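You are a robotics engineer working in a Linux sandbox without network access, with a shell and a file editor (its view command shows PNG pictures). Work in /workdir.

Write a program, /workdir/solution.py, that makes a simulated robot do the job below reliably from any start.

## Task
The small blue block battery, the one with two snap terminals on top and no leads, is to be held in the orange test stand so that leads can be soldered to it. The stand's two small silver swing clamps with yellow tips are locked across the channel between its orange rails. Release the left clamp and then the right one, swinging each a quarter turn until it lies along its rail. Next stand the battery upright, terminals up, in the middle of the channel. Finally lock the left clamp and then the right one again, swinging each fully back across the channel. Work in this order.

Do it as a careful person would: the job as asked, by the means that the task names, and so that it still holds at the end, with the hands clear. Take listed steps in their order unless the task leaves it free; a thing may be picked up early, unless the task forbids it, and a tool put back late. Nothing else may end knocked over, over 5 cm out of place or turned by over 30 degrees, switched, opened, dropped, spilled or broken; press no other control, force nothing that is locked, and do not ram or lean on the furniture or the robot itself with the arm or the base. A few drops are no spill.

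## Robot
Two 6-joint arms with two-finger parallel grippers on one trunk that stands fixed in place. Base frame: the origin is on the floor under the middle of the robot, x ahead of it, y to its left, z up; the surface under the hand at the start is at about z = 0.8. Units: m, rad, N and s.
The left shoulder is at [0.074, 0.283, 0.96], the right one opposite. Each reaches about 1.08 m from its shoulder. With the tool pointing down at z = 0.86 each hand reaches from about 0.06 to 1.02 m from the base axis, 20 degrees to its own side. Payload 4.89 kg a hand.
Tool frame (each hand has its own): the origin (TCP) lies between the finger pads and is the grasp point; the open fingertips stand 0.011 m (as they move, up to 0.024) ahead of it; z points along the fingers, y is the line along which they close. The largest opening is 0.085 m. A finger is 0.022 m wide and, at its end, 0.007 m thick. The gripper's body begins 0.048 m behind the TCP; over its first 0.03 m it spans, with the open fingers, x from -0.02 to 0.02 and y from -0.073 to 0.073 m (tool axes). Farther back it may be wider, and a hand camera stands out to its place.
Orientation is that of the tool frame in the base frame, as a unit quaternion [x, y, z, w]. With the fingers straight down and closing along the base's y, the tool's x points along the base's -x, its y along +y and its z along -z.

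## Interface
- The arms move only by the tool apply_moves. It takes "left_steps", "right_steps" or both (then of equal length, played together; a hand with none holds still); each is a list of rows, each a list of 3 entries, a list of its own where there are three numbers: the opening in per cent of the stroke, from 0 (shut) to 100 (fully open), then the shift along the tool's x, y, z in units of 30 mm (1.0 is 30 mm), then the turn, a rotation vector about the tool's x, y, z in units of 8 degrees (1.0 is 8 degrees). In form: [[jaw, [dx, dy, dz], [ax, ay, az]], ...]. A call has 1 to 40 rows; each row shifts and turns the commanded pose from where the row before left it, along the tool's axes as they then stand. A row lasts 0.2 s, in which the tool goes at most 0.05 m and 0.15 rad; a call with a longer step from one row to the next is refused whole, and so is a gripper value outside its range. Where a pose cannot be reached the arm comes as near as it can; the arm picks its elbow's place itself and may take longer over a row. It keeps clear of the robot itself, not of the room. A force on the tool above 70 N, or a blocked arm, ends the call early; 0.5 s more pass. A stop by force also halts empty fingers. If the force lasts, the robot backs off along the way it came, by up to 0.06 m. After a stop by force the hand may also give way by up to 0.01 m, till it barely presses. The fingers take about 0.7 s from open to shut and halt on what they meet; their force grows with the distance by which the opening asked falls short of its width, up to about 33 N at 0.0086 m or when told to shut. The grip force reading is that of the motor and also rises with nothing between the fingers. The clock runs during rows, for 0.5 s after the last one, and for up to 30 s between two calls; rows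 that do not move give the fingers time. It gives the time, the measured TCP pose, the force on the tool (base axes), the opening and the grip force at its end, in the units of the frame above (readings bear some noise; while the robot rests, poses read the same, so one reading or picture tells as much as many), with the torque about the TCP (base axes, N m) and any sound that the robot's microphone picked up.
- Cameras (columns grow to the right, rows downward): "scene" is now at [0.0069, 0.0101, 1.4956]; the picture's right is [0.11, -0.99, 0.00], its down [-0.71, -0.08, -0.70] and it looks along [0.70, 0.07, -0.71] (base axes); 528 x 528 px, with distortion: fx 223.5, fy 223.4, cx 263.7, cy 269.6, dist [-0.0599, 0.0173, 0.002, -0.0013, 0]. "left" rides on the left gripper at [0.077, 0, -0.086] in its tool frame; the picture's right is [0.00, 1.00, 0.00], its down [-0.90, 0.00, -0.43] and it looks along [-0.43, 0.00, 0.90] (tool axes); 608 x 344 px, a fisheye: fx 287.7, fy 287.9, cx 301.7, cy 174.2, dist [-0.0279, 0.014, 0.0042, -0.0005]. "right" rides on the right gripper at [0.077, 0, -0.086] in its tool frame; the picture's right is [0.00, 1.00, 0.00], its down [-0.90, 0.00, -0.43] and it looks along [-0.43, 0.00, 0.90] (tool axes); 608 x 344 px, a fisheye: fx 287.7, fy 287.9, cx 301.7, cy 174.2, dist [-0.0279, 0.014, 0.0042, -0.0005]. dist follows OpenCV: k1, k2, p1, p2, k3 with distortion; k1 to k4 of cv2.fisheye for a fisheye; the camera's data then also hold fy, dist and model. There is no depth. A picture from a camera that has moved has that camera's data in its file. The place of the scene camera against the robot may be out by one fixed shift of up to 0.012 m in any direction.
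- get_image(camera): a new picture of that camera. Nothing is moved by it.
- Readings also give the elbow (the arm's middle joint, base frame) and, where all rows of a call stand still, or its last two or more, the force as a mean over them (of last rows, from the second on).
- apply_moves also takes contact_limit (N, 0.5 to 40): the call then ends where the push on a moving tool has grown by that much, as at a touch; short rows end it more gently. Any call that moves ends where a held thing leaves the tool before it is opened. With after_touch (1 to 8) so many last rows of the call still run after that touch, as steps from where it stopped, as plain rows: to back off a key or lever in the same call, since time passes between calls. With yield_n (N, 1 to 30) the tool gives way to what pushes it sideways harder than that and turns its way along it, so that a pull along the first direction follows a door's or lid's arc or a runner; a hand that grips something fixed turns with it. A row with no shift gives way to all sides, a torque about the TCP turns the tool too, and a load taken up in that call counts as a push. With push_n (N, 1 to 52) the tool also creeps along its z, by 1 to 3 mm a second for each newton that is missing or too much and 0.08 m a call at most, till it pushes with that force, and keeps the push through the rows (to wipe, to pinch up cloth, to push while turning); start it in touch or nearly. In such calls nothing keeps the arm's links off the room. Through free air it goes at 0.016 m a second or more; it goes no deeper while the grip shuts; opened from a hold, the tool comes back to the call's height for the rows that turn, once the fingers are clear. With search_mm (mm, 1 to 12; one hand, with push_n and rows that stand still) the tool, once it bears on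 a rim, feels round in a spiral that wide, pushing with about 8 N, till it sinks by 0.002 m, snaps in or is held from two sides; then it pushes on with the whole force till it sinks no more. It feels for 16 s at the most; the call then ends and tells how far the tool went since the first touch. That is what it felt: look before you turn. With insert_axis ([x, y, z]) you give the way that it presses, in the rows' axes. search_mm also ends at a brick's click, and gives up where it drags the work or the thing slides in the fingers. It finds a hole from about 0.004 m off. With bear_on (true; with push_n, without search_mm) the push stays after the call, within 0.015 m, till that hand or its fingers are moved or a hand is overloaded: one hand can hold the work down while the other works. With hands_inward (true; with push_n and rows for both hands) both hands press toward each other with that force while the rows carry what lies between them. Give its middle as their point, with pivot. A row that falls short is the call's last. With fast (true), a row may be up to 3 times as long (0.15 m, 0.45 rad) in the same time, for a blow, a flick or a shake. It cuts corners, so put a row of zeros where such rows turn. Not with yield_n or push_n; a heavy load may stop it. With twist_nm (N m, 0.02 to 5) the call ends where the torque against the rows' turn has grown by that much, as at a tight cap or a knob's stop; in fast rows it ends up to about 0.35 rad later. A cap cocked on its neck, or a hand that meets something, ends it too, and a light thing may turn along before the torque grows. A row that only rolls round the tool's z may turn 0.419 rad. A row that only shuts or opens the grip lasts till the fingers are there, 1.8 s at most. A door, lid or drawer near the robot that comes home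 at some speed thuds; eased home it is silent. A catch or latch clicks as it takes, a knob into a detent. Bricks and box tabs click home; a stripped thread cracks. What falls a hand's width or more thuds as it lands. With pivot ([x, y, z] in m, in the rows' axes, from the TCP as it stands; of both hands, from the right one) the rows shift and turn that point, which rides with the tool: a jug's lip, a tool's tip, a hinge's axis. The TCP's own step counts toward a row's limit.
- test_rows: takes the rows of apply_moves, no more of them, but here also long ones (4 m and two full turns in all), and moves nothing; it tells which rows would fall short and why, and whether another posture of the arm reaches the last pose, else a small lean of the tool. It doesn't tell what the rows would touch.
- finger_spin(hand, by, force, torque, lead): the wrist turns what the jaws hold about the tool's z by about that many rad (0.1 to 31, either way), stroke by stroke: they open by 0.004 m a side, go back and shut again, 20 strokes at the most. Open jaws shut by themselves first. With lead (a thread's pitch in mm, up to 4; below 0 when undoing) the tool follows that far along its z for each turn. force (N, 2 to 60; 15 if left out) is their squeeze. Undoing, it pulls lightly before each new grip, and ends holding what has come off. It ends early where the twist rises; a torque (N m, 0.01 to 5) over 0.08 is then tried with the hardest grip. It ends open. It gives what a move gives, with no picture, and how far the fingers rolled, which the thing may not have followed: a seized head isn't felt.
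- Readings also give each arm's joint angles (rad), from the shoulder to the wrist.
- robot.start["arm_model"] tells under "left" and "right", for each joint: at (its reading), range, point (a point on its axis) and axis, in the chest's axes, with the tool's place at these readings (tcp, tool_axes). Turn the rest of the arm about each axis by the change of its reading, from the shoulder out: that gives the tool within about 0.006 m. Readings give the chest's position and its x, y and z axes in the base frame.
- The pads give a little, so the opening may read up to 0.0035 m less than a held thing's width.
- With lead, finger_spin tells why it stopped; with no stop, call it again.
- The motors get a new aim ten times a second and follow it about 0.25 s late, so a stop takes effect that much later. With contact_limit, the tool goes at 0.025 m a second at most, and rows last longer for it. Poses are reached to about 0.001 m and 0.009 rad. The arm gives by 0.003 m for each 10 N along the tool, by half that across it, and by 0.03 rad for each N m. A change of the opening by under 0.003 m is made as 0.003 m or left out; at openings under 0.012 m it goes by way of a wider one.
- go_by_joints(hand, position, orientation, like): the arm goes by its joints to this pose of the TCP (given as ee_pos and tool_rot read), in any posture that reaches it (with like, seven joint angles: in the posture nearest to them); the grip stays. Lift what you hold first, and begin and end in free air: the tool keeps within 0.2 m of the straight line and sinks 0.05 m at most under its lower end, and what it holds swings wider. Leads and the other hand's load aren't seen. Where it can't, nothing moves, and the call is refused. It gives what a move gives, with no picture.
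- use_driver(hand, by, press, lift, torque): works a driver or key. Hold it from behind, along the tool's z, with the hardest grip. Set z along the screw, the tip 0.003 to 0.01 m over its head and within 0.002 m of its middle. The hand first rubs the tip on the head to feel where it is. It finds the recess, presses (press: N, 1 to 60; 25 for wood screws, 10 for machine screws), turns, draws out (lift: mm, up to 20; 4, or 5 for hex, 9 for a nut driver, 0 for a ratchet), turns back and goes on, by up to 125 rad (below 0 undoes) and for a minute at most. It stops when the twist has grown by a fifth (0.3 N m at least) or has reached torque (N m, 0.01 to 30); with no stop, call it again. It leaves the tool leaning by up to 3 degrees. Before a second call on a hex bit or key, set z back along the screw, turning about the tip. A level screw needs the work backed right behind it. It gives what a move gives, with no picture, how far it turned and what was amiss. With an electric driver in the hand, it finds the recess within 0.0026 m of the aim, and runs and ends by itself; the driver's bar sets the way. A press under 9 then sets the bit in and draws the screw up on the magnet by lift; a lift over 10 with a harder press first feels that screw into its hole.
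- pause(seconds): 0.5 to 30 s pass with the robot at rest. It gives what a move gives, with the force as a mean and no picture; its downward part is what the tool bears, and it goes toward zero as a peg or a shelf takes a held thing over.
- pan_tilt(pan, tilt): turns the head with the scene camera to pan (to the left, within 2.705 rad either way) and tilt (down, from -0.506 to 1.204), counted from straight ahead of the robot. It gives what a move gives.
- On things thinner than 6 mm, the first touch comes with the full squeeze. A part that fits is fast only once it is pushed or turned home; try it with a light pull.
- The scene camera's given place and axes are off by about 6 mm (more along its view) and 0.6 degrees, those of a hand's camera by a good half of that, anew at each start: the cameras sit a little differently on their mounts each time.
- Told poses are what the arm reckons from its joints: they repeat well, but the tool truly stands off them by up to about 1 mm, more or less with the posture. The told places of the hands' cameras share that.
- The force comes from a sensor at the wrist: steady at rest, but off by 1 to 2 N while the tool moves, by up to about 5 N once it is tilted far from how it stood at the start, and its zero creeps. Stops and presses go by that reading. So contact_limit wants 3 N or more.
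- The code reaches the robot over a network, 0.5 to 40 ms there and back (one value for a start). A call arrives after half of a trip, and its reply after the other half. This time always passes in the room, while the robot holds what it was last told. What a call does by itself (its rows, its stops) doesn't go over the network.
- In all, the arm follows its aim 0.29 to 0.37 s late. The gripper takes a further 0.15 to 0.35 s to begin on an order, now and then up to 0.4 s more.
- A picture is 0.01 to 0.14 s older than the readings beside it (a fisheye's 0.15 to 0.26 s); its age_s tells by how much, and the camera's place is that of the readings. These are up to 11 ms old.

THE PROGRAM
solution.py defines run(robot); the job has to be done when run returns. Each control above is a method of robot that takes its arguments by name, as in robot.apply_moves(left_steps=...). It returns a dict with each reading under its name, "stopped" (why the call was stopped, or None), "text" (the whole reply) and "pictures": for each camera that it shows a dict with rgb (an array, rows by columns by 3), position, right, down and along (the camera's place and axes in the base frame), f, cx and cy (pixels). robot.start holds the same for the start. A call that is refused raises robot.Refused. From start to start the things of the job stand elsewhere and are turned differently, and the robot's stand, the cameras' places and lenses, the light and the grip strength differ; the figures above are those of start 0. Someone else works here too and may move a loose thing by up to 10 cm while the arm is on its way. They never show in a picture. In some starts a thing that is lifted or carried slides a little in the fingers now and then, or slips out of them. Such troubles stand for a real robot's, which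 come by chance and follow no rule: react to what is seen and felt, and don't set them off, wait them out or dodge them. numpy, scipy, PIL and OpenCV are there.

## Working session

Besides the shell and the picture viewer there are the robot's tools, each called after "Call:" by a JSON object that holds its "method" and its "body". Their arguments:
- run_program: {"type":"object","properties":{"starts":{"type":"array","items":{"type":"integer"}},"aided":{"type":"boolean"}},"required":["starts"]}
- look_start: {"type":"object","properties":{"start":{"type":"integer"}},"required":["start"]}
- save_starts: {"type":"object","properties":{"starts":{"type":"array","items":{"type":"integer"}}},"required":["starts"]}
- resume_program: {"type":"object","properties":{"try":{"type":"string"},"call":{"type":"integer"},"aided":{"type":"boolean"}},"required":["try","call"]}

Start 0 reads:
clock: 0.0
left_ee_pos: [0.4988, 0.3303, 1.1408]
left_tool_rot: [0.0, 1.0, 0.0, 0.0]
left_ft_force: [0.0, 0.0, 0.0]
left_wrist_torque: [0.0, 0.0, 0.0]
left_gripper_width: 0.0852
left_finger_force: 0.0
left_joint angles: [-0.103, -0.154, 0.0, 1.716, 1.564, 1.571, -0.101]
left_elbow: [-0.0041, 0.406, 1.3799]
right_ee_pos: [0.5546, -0.0832, 1.0976]
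right_tool_rot: [0.003, 1.0, 0.001, 0.001]
right_ft_force: [0.0, 0.0, 0.0]
right_wrist_torque: [0.0, 0.0, 0.0]
right_gripper_width: 0.0852
right_finger_force: 0.1
right_joint angles: [0.372, 0.22, 0.0, 1.442, 1.663, 1.571, 0.377]
right_elbow: [0.144, -0.38, 1.3749]
chest position: [-0.0001, 0.0, 0.9601]
chest axes: [[1.0, -0.0002, 0.0], [0.0002, 1.0, 0.0], [0.0, 0.0, 1.0]]
head pan, tilt: [0.108, 0.794]
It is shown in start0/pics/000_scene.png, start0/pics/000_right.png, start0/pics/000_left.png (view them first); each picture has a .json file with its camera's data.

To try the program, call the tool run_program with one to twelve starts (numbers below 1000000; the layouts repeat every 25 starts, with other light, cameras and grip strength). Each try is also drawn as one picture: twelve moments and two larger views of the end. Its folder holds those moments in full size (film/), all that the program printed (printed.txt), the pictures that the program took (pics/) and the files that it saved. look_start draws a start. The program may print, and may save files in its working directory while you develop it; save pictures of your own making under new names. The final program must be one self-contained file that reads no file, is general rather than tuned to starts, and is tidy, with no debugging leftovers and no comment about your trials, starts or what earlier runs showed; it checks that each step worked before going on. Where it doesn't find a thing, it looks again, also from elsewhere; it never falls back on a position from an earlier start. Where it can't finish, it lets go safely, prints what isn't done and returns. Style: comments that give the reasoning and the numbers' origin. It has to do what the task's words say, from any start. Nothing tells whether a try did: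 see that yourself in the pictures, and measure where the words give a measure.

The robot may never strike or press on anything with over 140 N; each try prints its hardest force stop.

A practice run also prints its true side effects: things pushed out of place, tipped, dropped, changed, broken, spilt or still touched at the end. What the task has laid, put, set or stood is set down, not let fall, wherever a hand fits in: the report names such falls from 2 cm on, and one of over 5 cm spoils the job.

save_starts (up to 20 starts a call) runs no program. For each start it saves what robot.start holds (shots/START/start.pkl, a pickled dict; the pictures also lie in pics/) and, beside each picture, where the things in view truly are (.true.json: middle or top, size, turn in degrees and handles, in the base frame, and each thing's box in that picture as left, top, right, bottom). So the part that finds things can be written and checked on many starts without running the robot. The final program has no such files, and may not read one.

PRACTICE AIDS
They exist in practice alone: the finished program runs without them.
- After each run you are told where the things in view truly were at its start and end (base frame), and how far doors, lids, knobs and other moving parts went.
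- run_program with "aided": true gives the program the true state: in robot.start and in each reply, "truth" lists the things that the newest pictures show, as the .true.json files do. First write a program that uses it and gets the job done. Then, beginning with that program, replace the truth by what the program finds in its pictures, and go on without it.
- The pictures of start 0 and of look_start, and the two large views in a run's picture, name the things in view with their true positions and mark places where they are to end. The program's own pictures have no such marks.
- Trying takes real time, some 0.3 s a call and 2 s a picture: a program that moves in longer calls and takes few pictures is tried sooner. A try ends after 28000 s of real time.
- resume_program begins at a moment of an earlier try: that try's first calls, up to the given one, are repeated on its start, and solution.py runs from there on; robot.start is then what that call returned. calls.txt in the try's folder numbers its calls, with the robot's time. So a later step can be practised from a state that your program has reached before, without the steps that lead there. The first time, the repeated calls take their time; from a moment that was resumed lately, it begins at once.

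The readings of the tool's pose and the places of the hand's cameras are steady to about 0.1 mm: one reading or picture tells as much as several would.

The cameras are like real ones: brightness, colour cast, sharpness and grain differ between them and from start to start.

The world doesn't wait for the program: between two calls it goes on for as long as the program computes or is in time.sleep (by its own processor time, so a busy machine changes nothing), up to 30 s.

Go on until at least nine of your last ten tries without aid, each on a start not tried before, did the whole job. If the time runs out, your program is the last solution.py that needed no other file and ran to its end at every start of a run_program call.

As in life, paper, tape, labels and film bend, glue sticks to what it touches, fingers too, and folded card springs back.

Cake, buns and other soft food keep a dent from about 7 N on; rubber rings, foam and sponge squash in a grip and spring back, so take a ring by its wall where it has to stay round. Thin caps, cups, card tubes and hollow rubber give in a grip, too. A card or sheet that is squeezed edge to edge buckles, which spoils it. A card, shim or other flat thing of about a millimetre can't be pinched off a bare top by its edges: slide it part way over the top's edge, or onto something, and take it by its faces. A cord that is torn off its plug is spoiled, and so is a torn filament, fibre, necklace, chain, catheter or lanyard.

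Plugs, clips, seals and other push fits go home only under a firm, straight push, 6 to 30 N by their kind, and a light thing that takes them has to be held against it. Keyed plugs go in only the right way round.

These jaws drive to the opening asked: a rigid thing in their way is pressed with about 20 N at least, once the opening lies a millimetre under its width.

```bash
cd /workdir; ls -laR . | head -50; cat start0/pics/*.json; nproc; python3 -c "import cv2, scipy, numpy; print(cv2.__version__, scipy.__version__, numpy.__version__)"
```

```text
.:
total 16
drwxr-xr-x  4 agent agent 4096 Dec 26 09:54 .
drwxr-xr-x 22 root  root  4096 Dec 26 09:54 ..
drwxr-xr-x  2 agent agent 4096 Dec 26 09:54 pics
drwxr-xr-x  3 agent agent 4096 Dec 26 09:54 start0

./pics:
total 8
drwxr-xr-x 2 agent agent 4096 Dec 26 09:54 .
drwxr-xr-x 4 agent agent 4096 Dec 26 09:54 ..

./start0:
total 12
drwxr-xr-x 3 agent agent 4096 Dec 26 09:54 .
drwxr-xr-x 4 agent agent 4096 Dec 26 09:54 ..
drwxr-xr-x 2 agent agent 4096 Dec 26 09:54 pics

./start0/pics:
total 1032
drwxr-xr-x 2 agent agent   4096 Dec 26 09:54 .
drwxr-xr-x 3 agent agent   4096 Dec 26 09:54 ..
-rw-r--r-- 1 agent agent    273 Jan  1  1970 000_left.json
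-rw-r--r-- 1 agent agent 328233 Jan  1  1970 000_left.png
-rw-r--r-- 1 agent agent    271 Jan  1  1970 000_right.json
-rw-r--r-- 1 agent agent 343108 Jan  1  1970 000_right.png
-rw-r--r-- 1 agent agent    273 Jan  1  1970 000_scene.json
-rw-r--r-- 1 agent agent 357662 Jan  1  1970 000_scene.png
{"position": [0.4223, 0.3309, 1.2272], "right": [0.0006, 1.0, -0.0003], "down": [0.9029, -0.0004, 0.4299], "along": [0.4299, -0.0006, -0.9029], "f": 287.7, "cx": 301.7, "cy": 174.2, "fy": 287.9, "dist": [-0.0279, 0.014, 0.0042, -0.0005], "model": "fisheye", "age_s": 0.238}{"position": [0.4782, -0.0822, 1.1832], "right": [0.0069, 1.0, 0.0004], "down": [0.9019, -0.0064, 0.4318], "along": [0.4318, -0.0026, -0.902], "f": 287.7, "cx": 301.7, "cy": 174.2, "fy": 287.9, "dist": [-0.0279, 0.014, 0.0042, -0.0005], "model": "fisheye", "age_s": 0.23}{"position": [0.0069, 0.0101, 1.4956], "right": [0.1069, -0.9943, 0.0], "down": [-0.7091, -0.0763, -0.701], "along": [0.697, 0.075, -0.7131], "f": 223.5, "cx": 263.7, "cy": 269.6, "fy": 223.4, "dist": [-0.0599, 0.0173, 0.002, -0.0013, 0], "model": "radial", "age_s": 0.031}2
4.12.0 1.16.1 2.3.5
```

View /workdir/start0/pics/000_scene.png

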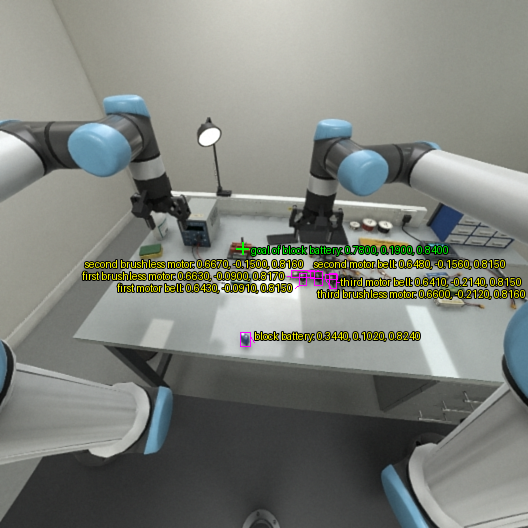

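View /workdir/start0/pics/000_right.png

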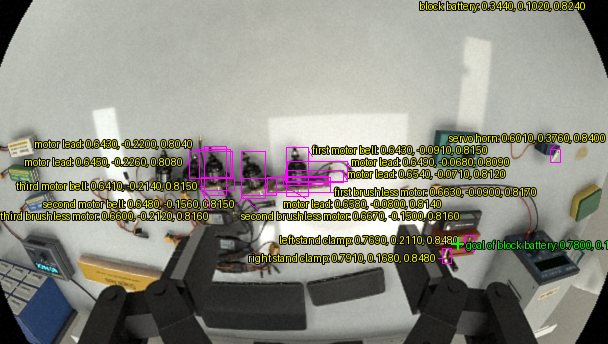

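View /workdir/start0/pics/000_left.png

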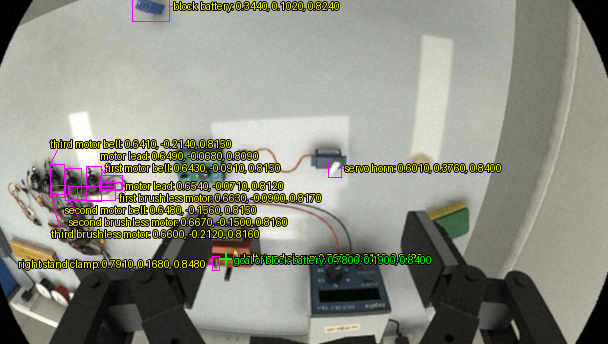

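Call:
{"method": "save_starts", "body": {"starts": [0,1,2,3,4,5,6,7,8,9,10,11,12,13,14,15,16,17,18,19]}}

```text
shots/0: start.pkl, pics/000_scene.true.json, pics/000_right.true.json, pics/000_left.true.json
shots/1: start.pkl, pics/000_scene.true.json, pics/000_right.true.json, pics/000_left.true.json
shots/2: start.pkl, pics/000_scene.true.json, pics/000_right.true.json, pics/000_left.true.json
shots/3: start.pkl, pics/000_scene.true.json, pics/000_right.true.json, pics/000_left.true.json
shots/4: start.pkl, pics/000_scene.true.json, pics/000_right.true.json, pics/000_left.true.json
shots/5: start.pkl, pics/000_scene.true.json, pics/000_right.true.json, pics/000_left.true.json
shots/6: start.pkl, pics/000_scene.true.json, pics/000_right.true.json, pics/000_left.true.json
shots/7: start.pkl, pics/000_scene.true.json, pics/000_right.true.json, pics/000_left.true.json
shots/8: start.pkl, pics/000_scene.true.json, pics/000_right.true.json, pics/000_left.true.json
shots/9: start.pkl, pics/000_scene.true.json, pics/000_right.true.json, pics/000_left.true.json
shots/10: start.pkl, pics/000_scene.true.json, pics/000_right.true.json, pics/000_left.true.json
shots/11: start.pkl, pics/000_scene.true.json, pics/000_right.true.json, pics/000_left.true.json
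shots/12: start.pkl, pics/000_scene.true.json, pics/000_right.true.json, pics/000_left.true.json
shots/13: start.pkl, pics/000_scene.true.json, pics/000_right.true.json, pics/000_left.true.json
shots/14: start.pkl, pics/000_scene.true.json, pics/000_right.true.json, pics/000_left.true.json
shots/15: start.pkl, pics/000_scene.true.json, pics/000_right.true.json, pics/000_left.true.json
shots/16: start.pkl, pics/000_scene.true.json, pics/000_right.true.json, pics/000_left.true.json
shots/17: start.pkl, pics/000_scene.true.json, pics/000_right.true.json, pics/000_left.true.json
shots/18: start.pkl, pics/000_scene.true.json, pics/000_right.true.json, pics/000_left.true.json
shots/19: start.pkl, pics/000_scene.true.json, pics/000_right.true.json, pics/000_left.true.json
```

Call:
{"method": "look_start", "body": {"start": 1}}

```text
clock: 0.0
left_ee_pos: [0.538, 0.1568, 1.1274]
left_tool_rot: [0.0, 1.0, 0.0, 0.0]
left_ft_force: [0.0, 0.0, 0.0]
left_wrist_torque: [0.0, 0.0, 0.0]
left_gripper_width: 0.0851
left_finger_force: 0.1
left_joint angles: [0.255, 0.087, 0.0, 1.518, 1.607, 1.571, 0.255]
left_elbow: [0.0941, 0.4039, 1.383]
right_ee_pos: [0.5522, -0.3395, 1.1258]
right_tool_rot: [0.0, 1.0, 0.0, 0.001]
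right_ft_force: [0.0, 0.0, 0.0]
right_wrist_torque: [0.0, 0.0, 0.0]
right_gripper_width: 0.0851
right_finger_force: 0.1
right_joint angles: [-0.11, -0.028, 0.0, 1.642, 1.616, 1.571, -0.11]
right_elbow: [0.0491, -0.4118, 1.385]
chest position: [0.0001, 0.0, 0.9599]
chest axes: [[1.0, -0.0002, 0.0], [0.0002, 1.0, 0.0], [0.0, 0.0, 1.0]]
head pan, tilt: [-0.159, 0.637]
pictures: runs/002_start1/pics/000_scene.png, runs/002_start1/pics/000_right.png, runs/002_start1/pics/000_left.png
```

Call:
{"method": "save_starts", "body": {"starts": [20,21,22,23,24]}}

```text
shots/20: start.pkl, pics/000_scene.true.json, pics/000_right.true.json, pics/000_left.true.json
shots/21: start.pkl, pics/000_scene.true.json, pics/000_right.true.json, pics/000_left.true.json
shots/22: start.pkl, pics/000_scene.true.json, pics/000_right.true.json, pics/000_left.true.json
shots/23: start.pkl, pics/000_scene.true.json, pics/000_right.true.json, pics/000_left.true.json
shots/24: start.pkl, pics/000_scene.true.json, pics/000_right.true.json, pics/000_left.true.json
```

```bash
cd /workdir; ls shots/0 shots/0/pics; cat shots/0/pics/000_left.true.json; echo; cat shots/0/pics/000_scene.true.json; python3 -c "
import pickle
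d=pickle.load(open('shots/0/start.pkl','rb'))
for k,v in d.items():
    if k=='pictures':
        for c,p in v.items(): print(c,{a:(b if a!='rgb' else b.shape) for a,b in p.items()})
    else: print(k,':',v)
"
```

```text
shots/0:
pics
start.pkl

shots/0/pics:
000_left.json
000_left.png
000_left.true.json
000_right.json
000_right.png
000_right.true.json
000_scene.json
000_scene.png
000_scene.true.json
{"time_s": 0.0, "things": [{"name": "left stand clamp", "centre": [0.769, 0.211, 0.848], "handles": [[0.775, 0.211, 0.853]], "moves": "turns", "axis": [0.0, 0.0, -1.0], "pivot": [0.759, 0.211, 0.844], "now": 90.0, "shut_open": [0.0, 90.0], "box": [233, 249, 239, 263]}, {"name": "right stand clamp", "centre": [0.791, 0.168, 0.848], "handles": [[0.785, 0.168, 0.853]], "moves": "turns", "axis": [0.0, 0.0, -1.0], "pivot": [0.801, 0.168, 0.844], "now": 90.0, "shut_open": [0.0, 90.0], "box": [212, 256, 219, 270]}, {"name": "block battery", "centre": [0.344, 0.102, 0.824], "size": [0.026, 0.018, 0.048], "yaw": 62.0, "tilt": 0, "foot_top_z": [0.8, 0.848], "box": [132, -9, 169, 21]}, {"name": "test stand channel", "top": [0.78, 0.19, 0.84], "size": [0.092, 0.036], "yaw": -90.0}, {"name": "first motor bell", "centre": [0.643, -0.091, 0.815], "moves": "turns", "axis": [-0.99, -0.09, -0.09], "pivot": [0.663, -0.09, 0.817], "now": -0.0, "shut_open": [0.0, 360.0], "box": [86, 166, 101, 201]}, {"name": "first brushless motor", "centre": [0.663, -0.09, 0.817], "size": [0.09, 0.033, 0.011], "yaw": -85.0, "tilt": 95, "foot_top_z": [0.8, 0.834], "box": [77, 186, 115, 200]}, {"name": "motor lead", "centre": [0.658, -0.08, 0.814], "corners": [[0.663, -0.111, 0.82], [0.659, -0.048, 0.803], [0.656, -0.045, 0.803], [0.66, -0.111, 0.82]], "top_z": 0.821}, {"name": "motor lead", "centre": [0.654, -0.071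, 0.812], "corners": [[0.663, -0.111, 0.817], [0.651, -0.024, 0.802], [0.651, -0.024, 0.802], [0.661, -0.112, 0.816]], "top_z": 0.817, "box": [99, 182, 121, 190]}, {"name": "motor lead", "centre": [0.649, -0.068, 0.809], "corners": [[0.664, -0.112, 0.812], [0.64, -0.019, 0.803], [0.637, -0.022, 0.802], [0.662, -0.111, 0.814]], "top_z": 0.814, "box": [100, 175, 122, 189]}, {"name": "second motor bell", "centre": [0.648, -0.156, 0.815], "moves": "turns", "axis": [-0.95, -0.32, -0.06], "pivot": [0.666, -0.15, 0.816], "now": -0.5, "shut_open": [0.0, 360.0], "box": [65, 168, 81, 200]}, {"name": "second brushless motor", "centre": [0.667, -0.15, 0.816], "size": [0.054, 0.029, 0.011], "yaw": -71.0, "tilt": 94, "foot_top_z": [0.801, 0.831], "box": [69, 186, 86, 199]}, {"name": "servo horn", "centre": [0.601, 0.376, 0.84], "moves": "turns", "axis": [0.0, 0.0, 1.0], "pivot": [0.595, 0.38, 0.838], "now": -31.0, "shut_open": [-60.0, 60.0], "box": [328, 161, 341, 177]}, {"name": "third motor bell", "centre": [0.641, -0.214, 0.815], "moves": "turns", "axis": [-0.99, -0.09, -0.07], "pivot": [0.66, -0.212, 0.816], "now": -0.0, "shut_open": [0.0, 360.0], "box": [50, 164, 64, 197]}, {"name": "third brushless motor", "centre": [0.66, -0.212, 0.816], "size": [0.05, 0.029, 0.011], "yaw": -85.0, "tilt": 94, "foot_top_z": [0.801, 0.831], "box": [51, 185, 68, 194]}, {"name": "motor lead", "centre": [0.645, -0.226, 0.808], "corners": [[0.658, -0.198, 0.802], [0.658, -0.193, 0.803], [0.612, -0.25, 0.809], [0.616, -0.25, 0.811]], "top_z": 0.819}, {"name": "motor lead", "centre": [0.643, -0.22, 0.804], "corners": [[0.657, -0.221, 0.803], [0.656, -0.193, 0.808], [0.61, -0.236, 0.803], [0.614, -0.237, 0.803]], "top_z": 0.808}]}
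{"time_s": 0.0, "things": [{"name": "left stand clamp", "centre": [0.769, 0.211, 0.848], "handles": [[0.775, 0.211, 0.853]], "moves": "turns", "axis": [0.0, 0.0, -1.0], "pivot": [0.759, 0.211, 0.844], "now": 90.0, "shut_open": [0.0, 90.0]}, {"name": "right stand clamp", "centre": [0.791, 0.168, 0.848], "handles": [[0.785, 0.168, 0.853]], "moves": "turns", "axis": [0.0, 0.0, -1.0], "pivot": [0.801, 0.168, 0.844], "now": 90.0, "shut_open": [0.0, 90.0]}, {"name": "block battery", "centre": [0.344, 0.102, 0.824], "size": [0.026, 0.018, 0.048], "yaw": 62.0, "tilt": 0, "foot_top_z": [0.8, 0.848], "box": [240, 332, 250, 346]}, {"name": "test stand channel", "top": [0.78, 0.19, 0.84], "size": [0.092, 0.036], "yaw": -90.0}, {"name": "first motor bell", "centre": [0.643, -0.091, 0.815], "moves": "turns", "axis": [-0.99, -0.09, -0.09], "pivot": [0.663, -0.09, 0.817], "now": -0.0, "shut_open": [0.0, 360.0], "box": [299, 273, 306, 285]}, {"name": "first brushless motor", "centre": [0.663, -0.09, 0.817], "size": [0.09, 0.033, 0.011], "yaw": -85.0, "tilt": 95, "foot_top_z": [0.8, 0.834], "box": [291, 270, 314, 277]}, {"name": "motor lead", "centre": [0.658, -0.08, 0.814], "corners": [[0.663, -0.111, 0.82], [0.659, -0.048, 0.803], [0.656, -0.045, 0.803], [0.66, -0.111, 0.82]], "top_z": 0.821}, {"name": "motor lead", "centre": [0.654, -0.071, 0.812], "corners": [[0.663, -0.111, 0.817], [0.651, -0.024, 0.802], [0.651, -0.024, 0.802], [0.661, -0.112, 0.816]], "top_z": 0.817}, {"name": "motor lead", "centre": [0.649, -0.068, 0.809], "corners": [[0.664, -0.112, 0.812], [0.64, -0.019, 0.803], [0.637, -0.022, 0.802], [0.662, -0.111, 0.814]], "top_z": 0.814}, {"name": "second motor bell", "centre": [0.648, -0.156, 0.815], "moves": "turns", "axis": [-0.95, -0.32, -0.06], "pivot": [0.666, -0.15,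 0.816], "now": -0.5, "shut_open": [0.0, 360.0], "box": [314, 271, 322, 285]}, {"name": "second brushless motor", "centre": [0.667, -0.15, 0.816], "size": [0.054, 0.029, 0.011], "yaw": -71.0, "tilt": 94, "foot_top_z": [0.801, 0.831], "box": [310, 271, 322, 278]}, {"name": "servo horn", "centre": [0.601, 0.376, 0.84], "moves": "turns", "axis": [0.0, 0.0, 1.0], "pivot": [0.595, 0.38, 0.838], "now": -31.0, "shut_open": [-60.0, 60.0]}, {"name": "third motor bell", "centre": [0.641, -0.214, 0.815], "moves": "turns", "axis": [-0.99, -0.09, -0.07], "pivot": [0.66, -0.212, 0.816], "now": -0.0, "shut_open": [0.0, 360.0], "box": [329, 273, 336, 288]}, {"name": "third brushless motor", "centre": [0.66, -0.212, 0.816], "size": [0.05, 0.029, 0.011], "yaw": -85.0, "tilt": 94, "foot_top_z": [0.801, 0.831], "box": [325, 274, 337, 279]}, {"name": "motor lead", "centre": [0.645, -0.226, 0.808], "corners": [[0.658, -0.198, 0.802], [0.658, -0.193, 0.803], [0.612, -0.25, 0.809], [0.616, -0.25, 0.811]], "top_z": 0.819}, {"name": "motor lead", "centre": [0.643, -0.22, 0.804], "corners": [[0.657, -0.221, 0.803], [0.656, -0.193, 0.808], [0.61, -0.236, 0.803], [0.614, -0.237, 0.803]], "top_z": 0.808}]}stopped : None
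text : clock: 0.0
left_ee_pos: [0.4988, 0.3303, 1.1408]
left_tool_rot: [0.0, 1.0, 0.0, 0.0]
left_ft_force: [0.0, 0.0, 0.0]
left_wrist_torque: [0.0, 0.0, 0.0]
left_gripper_width: 0.0852
left_finger_force: 0.0
left_joint angles: [-0.103, -0.154, 0.0, 1.716, 1.564, 1.571, -0.101]
left_elbow: [-0.0041, 0.406, 1.3799]
right_ee_pos: [0.5546, -0.0832, 1.0976]
right_tool_rot: [0.003, 1.0, 0.001, 0.001]
right_ft_force: [0.0, 0.0, 0.0]
right_wrist_torque: [0.0, 0.0, 0.0]
right_gripper_width: 0.0852
right_finger_force: 0.1
right_joint angles: [0.372, 0.22, 0.0, 1.442, 1.663, 1.571, 0.377]
right_elbow: [0.144, -0.38, 1.3749]
chest position: [-0.0001, 0.0, 0.9601]
chest axes: [[1.0, -0.0002, 0.0], [0.0002, 1.0, 0.0], [0.0, 0.0, 1.0]]
head pan, tilt: [0.108, 0.794]
clock : 0.0
left_ee_pos : [0.4988, 0.3303, 1.1408]
left_tool_rot : [0.0, 1.0, 0.0, 0.0]
left_ft_force : [0.0, 0.0, 0.0]
left_wrist_torque : [0.0, 0.0, 0.0]
left_gripper_width : 0.0852
left_finger_force : 0.0
left_joint angles : [-0.103, -0.154, 0.0, 1.716, 1.564, 1.571, -0.101]
left_elbow : [-0.0041, 0.406, 1.3799]
right_ee_pos : [0.5546, -0.0832, 1.0976]
right_tool_rot : [0.003, 1.0, 0.001, 0.001]
right_ft_force : [0.0, 0.0, 0.0]
right_wrist_torque : [0.0, 0.0, 0.0]
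right_gripper_width : 0.0852
right_finger_force : 0.1
right_joint angles : [0.372, 0.22, 0.0, 1.442, 1.663, 1.571, 0.377]
right_elbow : [0.144, -0.38, 1.3749]
chest position : [-0.0001, 0.0, 0.9601]
chest axes : [[1.0, -0.0002, 0.0], [0.0002, 1.0, 0.0], [0.0, 0.0, 1.0]]
head pan, tilt : [0.108, 0.794]
scene {'position': array([0.0069, 0.0101, 1.4956]), 'right': array([ 0.1069, -0.9943,  0.    ]), 'down': array([-0.7091, -0.0763, -0.701 ]), 'along': array([ 0.697 ,  0.075 , -0.7131]), 'f': 223.5, 'cx': 263.7, 'cy': 269.6, 'fy': 223.4, 'dist': array([-0.0599,  0.0173,  0.002 , -0.0013,  0.    ]), 'model': 'radial', 'age_s': 0.031, 'rgb': (528, 528, 3)}
right {'position': array([ 0.4782, -0.0822,  1.1832]), 'right': array([6.9e-03, 1.0e+00, 4.0e-04]), 'down': array([ 0.9019, -0.0064,  0.4318]), 'along': array([ 0.4318, -0.0026, -0.902 ]), 'f': 287.7, 'cx': 301.7, 'cy': 174.2, 'fy': 287.9, 'dist': array([-0.0279,  0.014 ,  0.0042, -0.0005]), 'model': 'fisheye', 'age_s': 0.23, 'rgb': (344, 608, 3)}
left {'position': array([0.4223, 0.3309, 1.2272]), 'right': array([ 6.e-04,  1.e+00, -3.e-04]), 'down': array([ 9.029e-01, -4.000e-04,  4.299e-01]), 'along': array([ 4.299e-01, -6.000e-04, -9.029e-01]), 'f': 287.7, 'cx': 301.7, 'cy': 174.2, 'fy': 287.9, 'dist': array([-0.0279,  0.014 ,  0.0042, -0.0005]), 'model': 'fisheye', 'age_s': 0.238, 'rgb': (344, 608, 3)}
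arm_model : {'left': {'at': [-0.10245, -0.15272, 0.0, 1.71636, 1.56329, 1.57097, -0.10193], 'range': [[-2.96706, 2.96706], [-1.65806, 1.95477], [0.0, 0.0], [0.03491, 2.86234], [-1.15192, 4.76475], [-2.96706, 2.96706], [-3.05433, 3.05433]], 'point': [[0.06, 0.42, 0.0], [0.0741, 0.2827, 0.0], [0.0741, 0.2827, 0.0], [-0.0036, 0.4064, 0.42], [0.3863, 0.4465, 0.4229], [0.3993, 0.3202, 0.4229], [0.4987, 0.3304, 0.3229]], 'axis': [[0.0, 0.0, -1.0], [-0.1023, 0.9948, 0.0], [0.0, 0.0, 0.0], [-0.1023, 0.9948, 0.0], [0.1023, -0.9948, 0.0], [0.9948, 0.1023, -0.0002], [0.0002, -0.0002, 1.0]], 'slides': [False, False, False, False, False, False, False], 'tcp': [0.4987, 0.3304, 0.1808], 'tool_axes': [[-1.0, -0.0005, 0.0002], [-0.0005, 1.0, 0.0002], [-0.0002, 0.0002, -1.0]]}, 'right': {'at': [0.37193, 0.21921, 0.0, 1.44182, 1.66347, 1.56992, 0.37769], 'range': [[-2.96706, 2.96706], [-1.65806, 1.95477], [0.0, 0.0], [0.03491, 2.86234], [-1.15192, 4.76475], [-2.96706, 2.96706], [-3.05433, 3.05433]], 'point': [[0.06, -0.42, 0.0], [0.0099, -0.2914, 0.0], [0.0099, -0.2914, 0.0], [0.1436, -0.3799, 0.4148], [0.5073, -0.238, 0.3795], [0.4611, -0.1197, 0.3795], [0.5545, -0.0832, 0.2797]], 'axis': [[0.0, 0.0, 1.0], [-0.3634, 0.9316, 0.0], [0.0, 0.0, 0.0], [-0.3634, 0.9316, 0.0], [0.3634, -0.9316, 0.0], [-0.9316, -0.3634, -0.0023], [0.0018, 0.0016, -1.0]], 'slides': [False, False, False, False, False, False, False], 'tcp': [0.5547, -0.083, 0.1376], 'tool_axes': [[-1.0, 0.0057, -0.0018], [0.0057, 1.0, 0.0016], [0.0018, 0.0016, -1.0]]}}
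```

View /workdir/runs/002_start1/pics/000_scene.png

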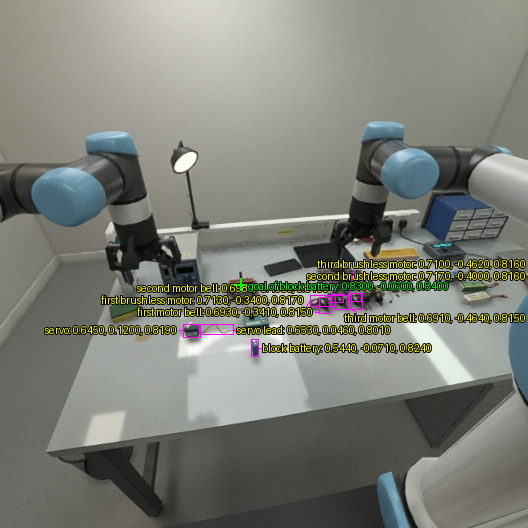

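```bash
cd /workdir; cat > tab.py <<'E'
import json,pickle,glob
for s in range(25):
    T={}
    for c in ['scene','left','right']:
        for t in json.load(open(f'shots/{s}/pics/000_{c}.true.json'))['things']:
            T.setdefault(t['name'],t)
    d=pickle.load(open(f'shots/{s}/start.pkl','rb'))
    b=T.get('block battery',{});ch=T.get('test stand channel',{});l=T.get('left stand clamp',{});r=T.get('right stand clamp',{})
    print(s,'bat',b.get('centre'),b.get('yaw'),b.get('tilt'),b.get('size'),'ch',ch.get('top'),ch.get('yaw'),ch.get('size'),'L',l.get('pivot'),l.get('handles'),l.get('now'),'R',r.get('pivot'),r.get('now'),d['left_ee_pos'],d['right_ee_pos'],d['head pan, tilt'])
    if s==0: print(T.keys())
E
python3 tab.py
python3 -c "
from PIL import Image
ims=[Image.open(f'/workdir/shots/{s}/pics/000_scene.png') for s in range(9)]
W=Image.new('RGB',(528*3,528*3))
for i,im in enumerate(ims): W.paste(im,(528*(i%3),528*(i//3)))
W.save('/tmp/m.png')
"
```

```text
0 bat [0.344, 0.102, 0.824] 62.0 0 [0.026, 0.018, 0.048] ch [0.78, 0.19, 0.84] -90.0 [0.092, 0.036] L [0.759, 0.211, 0.844] [[0.775, 0.211, 0.853]] 90.0 R [0.801, 0.168, 0.844] 90.0 [0.4988, 0.3303, 1.1408] [0.5546, -0.0832, 1.0976] [0.108, 0.794]
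dict_keys(['left stand clamp', 'right stand clamp', 'block battery', 'test stand channel', 'first motor bell', 'first brushless motor', 'motor lead', 'second motor bell', 'second brushless motor', 'servo horn', 'third motor bell', 'third brushless motor'])
1 bat [0.544, -0.071, 0.824] 6.0 0 [0.026, 0.018, 0.048] ch [0.83, -0.06, 0.84] -90.0 [0.092, 0.036] L [0.809, -0.039, 0.844] [[0.825, -0.039, 0.853]] 90.0 R None None [0.538, 0.1568, 1.1274] [0.5522, -0.3395, 1.1258] [-0.159, 0.637]
2 bat [0.373, 0.171, 0.824] 146.0 0 [0.026, 0.018, 0.048] ch [0.78, 0.09, 0.84] -90.0 [0.092, 0.036] L [0.759, 0.111, 0.844] [[0.775, 0.111, 0.853]] 90.0 R [0.801, 0.068, 0.844] 90.0 [0.6425, 0.3107, 1.058] [0.6174, -0.2176, 1.1003] [0.178, 0.824]
3 bat [0.156, -0.795, 0.824] -13.0 0 [0.026, 0.018, 0.048] ch [0.39, -1.18, 0.84] 180.0 [0.092, 0.036] L [0.411, -1.159, 0.844] [[0.411, -1.175, 0.853]] 90.0 R [0.368, -1.201, 0.844] 90.0 [0.5592, -0.0277, 1.0839] [0.1551, -0.7963, 1.1188] [-1.482, 0.531]
4 bat [0.567, 0.013, 0.824] -100.0 0 [0.026, 0.018, 0.048] ch [0.88, -0.01, 0.84] -90.0 [0.092, 0.036] L [0.859, 0.011, 0.844] [[0.875, 0.011, 0.853]] 90.0 R [0.901, -0.032, 0.844] 90.0 [0.6159, 0.3255, 1.1563] [0.6713, -0.329, 1.0878] [0.077, 0.883]
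5 bat [0.569, -0.184, 0.824] 84.0 0 [0.026, 0.018, 0.048] ch [0.83, 0.04, 0.84] -90.0 [0.092, 0.036] L [0.809, 0.061, 0.844] [[0.825, 0.061, 0.853]] 90.0 R [0.851, 0.018, 0.844] 90.0 [0.5935, 0.3341, 1.1065] [0.6262, -0.2385, 1.1088] [-0.197, 0.792]
6 bat [0.394, -0.123, 0.824] 35.0 0 [0.026, 0.018, 0.048] ch [0.68, -0.01, 0.84] -90.0 [0.092, 0.036] L [0.659, 0.011, 0.844] [[0.675, 0.011, 0.853]] 90.0 R [0.701, -0.032, 0.844] 90.0 [0.5063, 0.2406, 1.1251] [0.5962, -0.2737, 1.0872] [-0.168, 0.876]
7 bat [0.541, -0.172, 0.824] -143.0 0 [0.026, 0.018, 0.048] ch [0.78, 0.09, 0.84] -90.0 [0.092, 0.036] L [0.759, 0.112, 0.844] [[0.775, 0.112, 0.853]] 90.0 R None None [0.5265, 0.2874, 1.1257] [0.5459, -0.1288, 1.1341] [0.185, 0.77]
8 bat [0.744, -0.087, 0.824] 75.0 0 [0.026, 0.018, 0.048] ch [0.98, 0.09, 0.84] -90.0 [0.092, 0.036] L None None None R [1.001, 0.068, 0.844] 90.0 [0.6135, 0.3995, 1.0836] [0.5408, -0.1471, 1.0555] [0.12, 0.717]
9 bat [0.268, -0.395, 0.824] 116.0 0 [0.026, 0.018, 0.048] ch [0.73, -0.26, 0.84] -90.0 [0.092, 0.036] L [0.709, -0.238, 0.844] [[0.725, -0.238, 0.853]] 90.0 R [0.751, -0.282, 0.844] 90.0 [0.4718, 0.0453, 1.1467] [0.4874, -0.4327, 1.067] [-0.576, 0.962]
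10 bat [0.417, 0.177, 0.824] -5.0 0 [0.026, 0.018, 0.048] ch [0.83, 0.14, 0.84] -90.0 [0.092, 0.036] L [0.809, 0.161, 0.844] [[0.825, 0.161, 0.853]] 90.0 R [0.851, 0.118, 0.844] 90.0 [0.5169, 0.387, 1.0864] [0.6046, -0.1529, 1.1055] [0.208, 0.915]
11 bat [0.215, -0.028, 0.824] -128.0 0 [0.026, 0.018, 0.048] ch [0.68, -0.01, 0.84] -90.0 [0.092, 0.036] L [0.659, 0.011, 0.844] [[0.675, 0.011, 0.853]] 90.0 R [0.701, -0.032, 0.844] 90.0 [0.5373, 0.1565, 1.105] [0.5179, -0.2133, 1.1307] [0.148, 1.052]
12 bat [0.286, -0.216, 0.824] 136.0 0 [0.026, 0.018, 0.048] ch [0.68, 0.09, 0.84] -90.0 [0.092, 0.036] L [0.659, 0.111, 0.844] [[0.675, 0.111, 0.853]] 90.0 R [0.701, 0.068, 0.844] 90.0 [0.6407, 0.3797, 1.0727] [0.579, -0.1773, 1.1401] [-0.012, 1.0]
13 bat [0.521, 0.175, 0.824] -26.0 0 [0.026, 0.018, 0.048] ch [0.78, 0.09, 0.84] -90.0 [0.092, 0.036] L [0.759, 0.111, 0.844] [[0.775, 0.111, 0.853]] 90.0 R None None [0.513, 0.315, 1.0566] [0.5229, -0.2019, 1.1486] [0.41, 0.965]
14 bat [0.539, 0.115, 0.824] -100.0 0 [0.026, 0.018, 0.048] ch [0.83, 0.04, 0.84] -90.0 [0.092, 0.036] L None None None R [0.851, 0.018, 0.844] 90.0 [0.5137, 0.3038, 1.0581] [0.5395, -0.1513, 1.1149] [-0.04, 0.593]
15 bat [0.436, -0.095, 0.824] -23.0 0 [0.026, 0.018, 0.048] ch [0.68, 0.04, 0.84] -90.0 [0.092, 0.036] L [0.659, 0.062, 0.844] [[0.675, 0.062, 0.853]] 90.0 R [0.701, 0.019, 0.844] 90.0 [0.6482, 0.3285, 1.0801] [0.5293, -0.1859, 1.1556] [-0.185, 0.747]
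16 bat [0.535, -0.359, 0.824] 157.0 0 [0.026, 0.018, 0.048] ch [0.83, -0.06, 0.84] -90.0 [0.092, 0.036] L None None None R None None [0.5404, 0.1498, 1.0946] [0.572, -0.2869, 1.0854] [-0.072, 0.909]
17 bat [0.279, -0.069, 0.824] 45.0 0 [0.026, 0.018, 0.048] ch [0.73, 0.04, 0.84] -90.0 [0.092, 0.036] L [0.709, 0.062, 0.844] [[0.725, 0.062, 0.853]] 90.0 R None None [0.5271, 0.1901, 1.1493] [0.5267, -0.1904, 1.0839] [-0.225, 0.965]
18 bat [0.59, -0.347, 0.824] 104.0 0 [0.026, 0.018, 0.048] ch [0.98, -0.31, 0.84] -90.0 [0.092, 0.036] L [0.959, -0.288, 0.844] [[0.975, -0.288, 0.853]] 90.0 R [1.001, -0.331, 0.844] 90.0 [0.5599, 0.0244, 1.0918] [0.522, -0.4928, 1.068] [-0.34, 0.56]
19 bat [0.463, -0.004, 0.824] 141.0 0 [0.026, 0.018, 0.048] ch [0.93, 0.14, 0.84] -90.0 [0.092, 0.036] L None None None R None None [0.6412, 0.3803, 1.0798] [0.5324, -0.1745, 1.1042] [-0.031, 0.787]
20 bat [0.589, 0.189, 0.824] -26.0 0 [0.026, 0.018, 0.048] ch [0.98, 0.09, 0.84] -90.0 [0.092, 0.036] L None None None R None None [0.6227, 0.3785, 1.0917] [0.5956, -0.1773, 1.1171] [0.347, 0.635]
21 bat [0.706, 0.564, 0.824] 94.0 0 [0.026, 0.018, 0.048] ch [0.771, 0.969, 0.84] -45.0 [0.092, 0.036] L [0.741, 0.969, 0.844] [[0.752, 0.98, 0.853]] 90.0 R [0.801, 0.969, 0.844] 90.0 [0.1635, 0.8036, 1.0996] [0.4747, 0.0014, 1.1033] [0.888, 0.414]
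22 bat [0.442, 0.095, 0.824] 136.0 0 [0.026, 0.018, 0.048] ch [0.88, 0.09, 0.84] -90.0 [0.092, 0.036] L [0.859, 0.111, 0.844] [[0.875, 0.111, 0.853]] 90.0 R [0.901, 0.068, 0.844] 90.0 [0.5042, 0.2451, 1.1244] [0.5725, -0.2354, 1.1579] [0.34, 0.871]
23 bat [0.391, -0.526, 0.824] -83.0 0 [0.026, 0.018, 0.048] ch [0.73, -0.26, 0.84] -90.0 [0.092, 0.036] L [0.709, -0.238, 0.844] [[0.725, -0.238, 0.853]] 90.0 R [0.751, -0.282, 0.844] 90.0 [0.4731, 0.0335, 1.0984] [0.4251, -0.4878, 1.1023] [-0.658, 0.923]
24 bat [0.433, 0.106, 0.824] 73.0 0 [0.026, 0.018, 0.048] ch [0.88, -0.01, 0.84] -90.0 [0.092, 0.036] L None None None R [0.901, -0.032, 0.844] 90.0 [0.5347, 0.2833, 1.1561] [0.5565, -0.2215, 1.0718] [0.038, 0.791]
```

View /tmp/m.png

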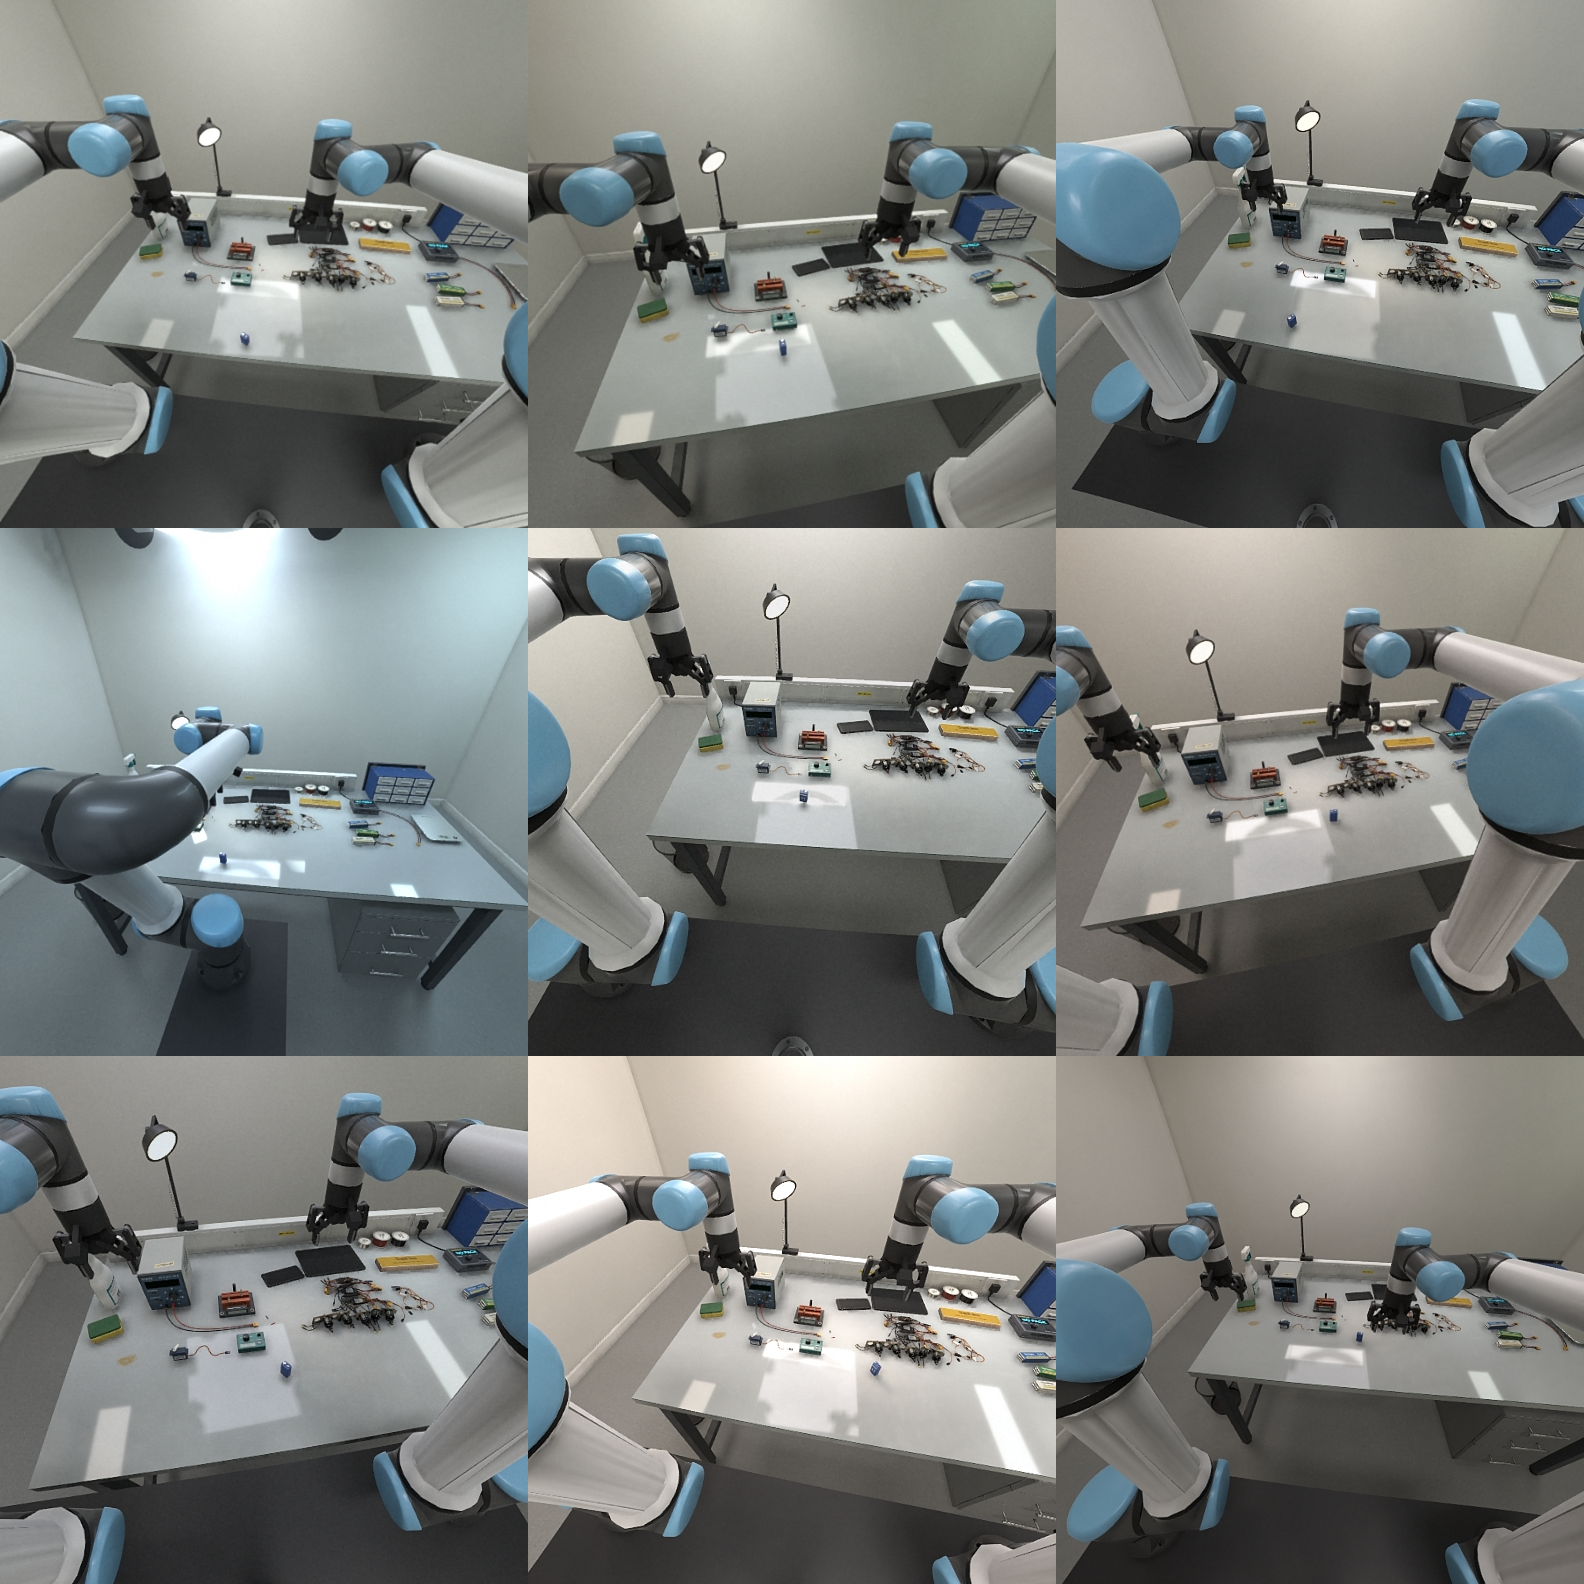

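```bash
cd /workdir; python3 -c "
from PIL import Image
ims=[Image.open(f'/workdir/shots/{s}/pics/000_scene.png').crop((0,100,528,440)) for s in range(9,25)]
W=Image.new('RGB',(528*4,340*4))
for i,im in enumerate(ims): W.paste(im,(528*(i%4),340*(i//4)))
W.save('/tmp/m.png')
"
```

```text
(no output)
```

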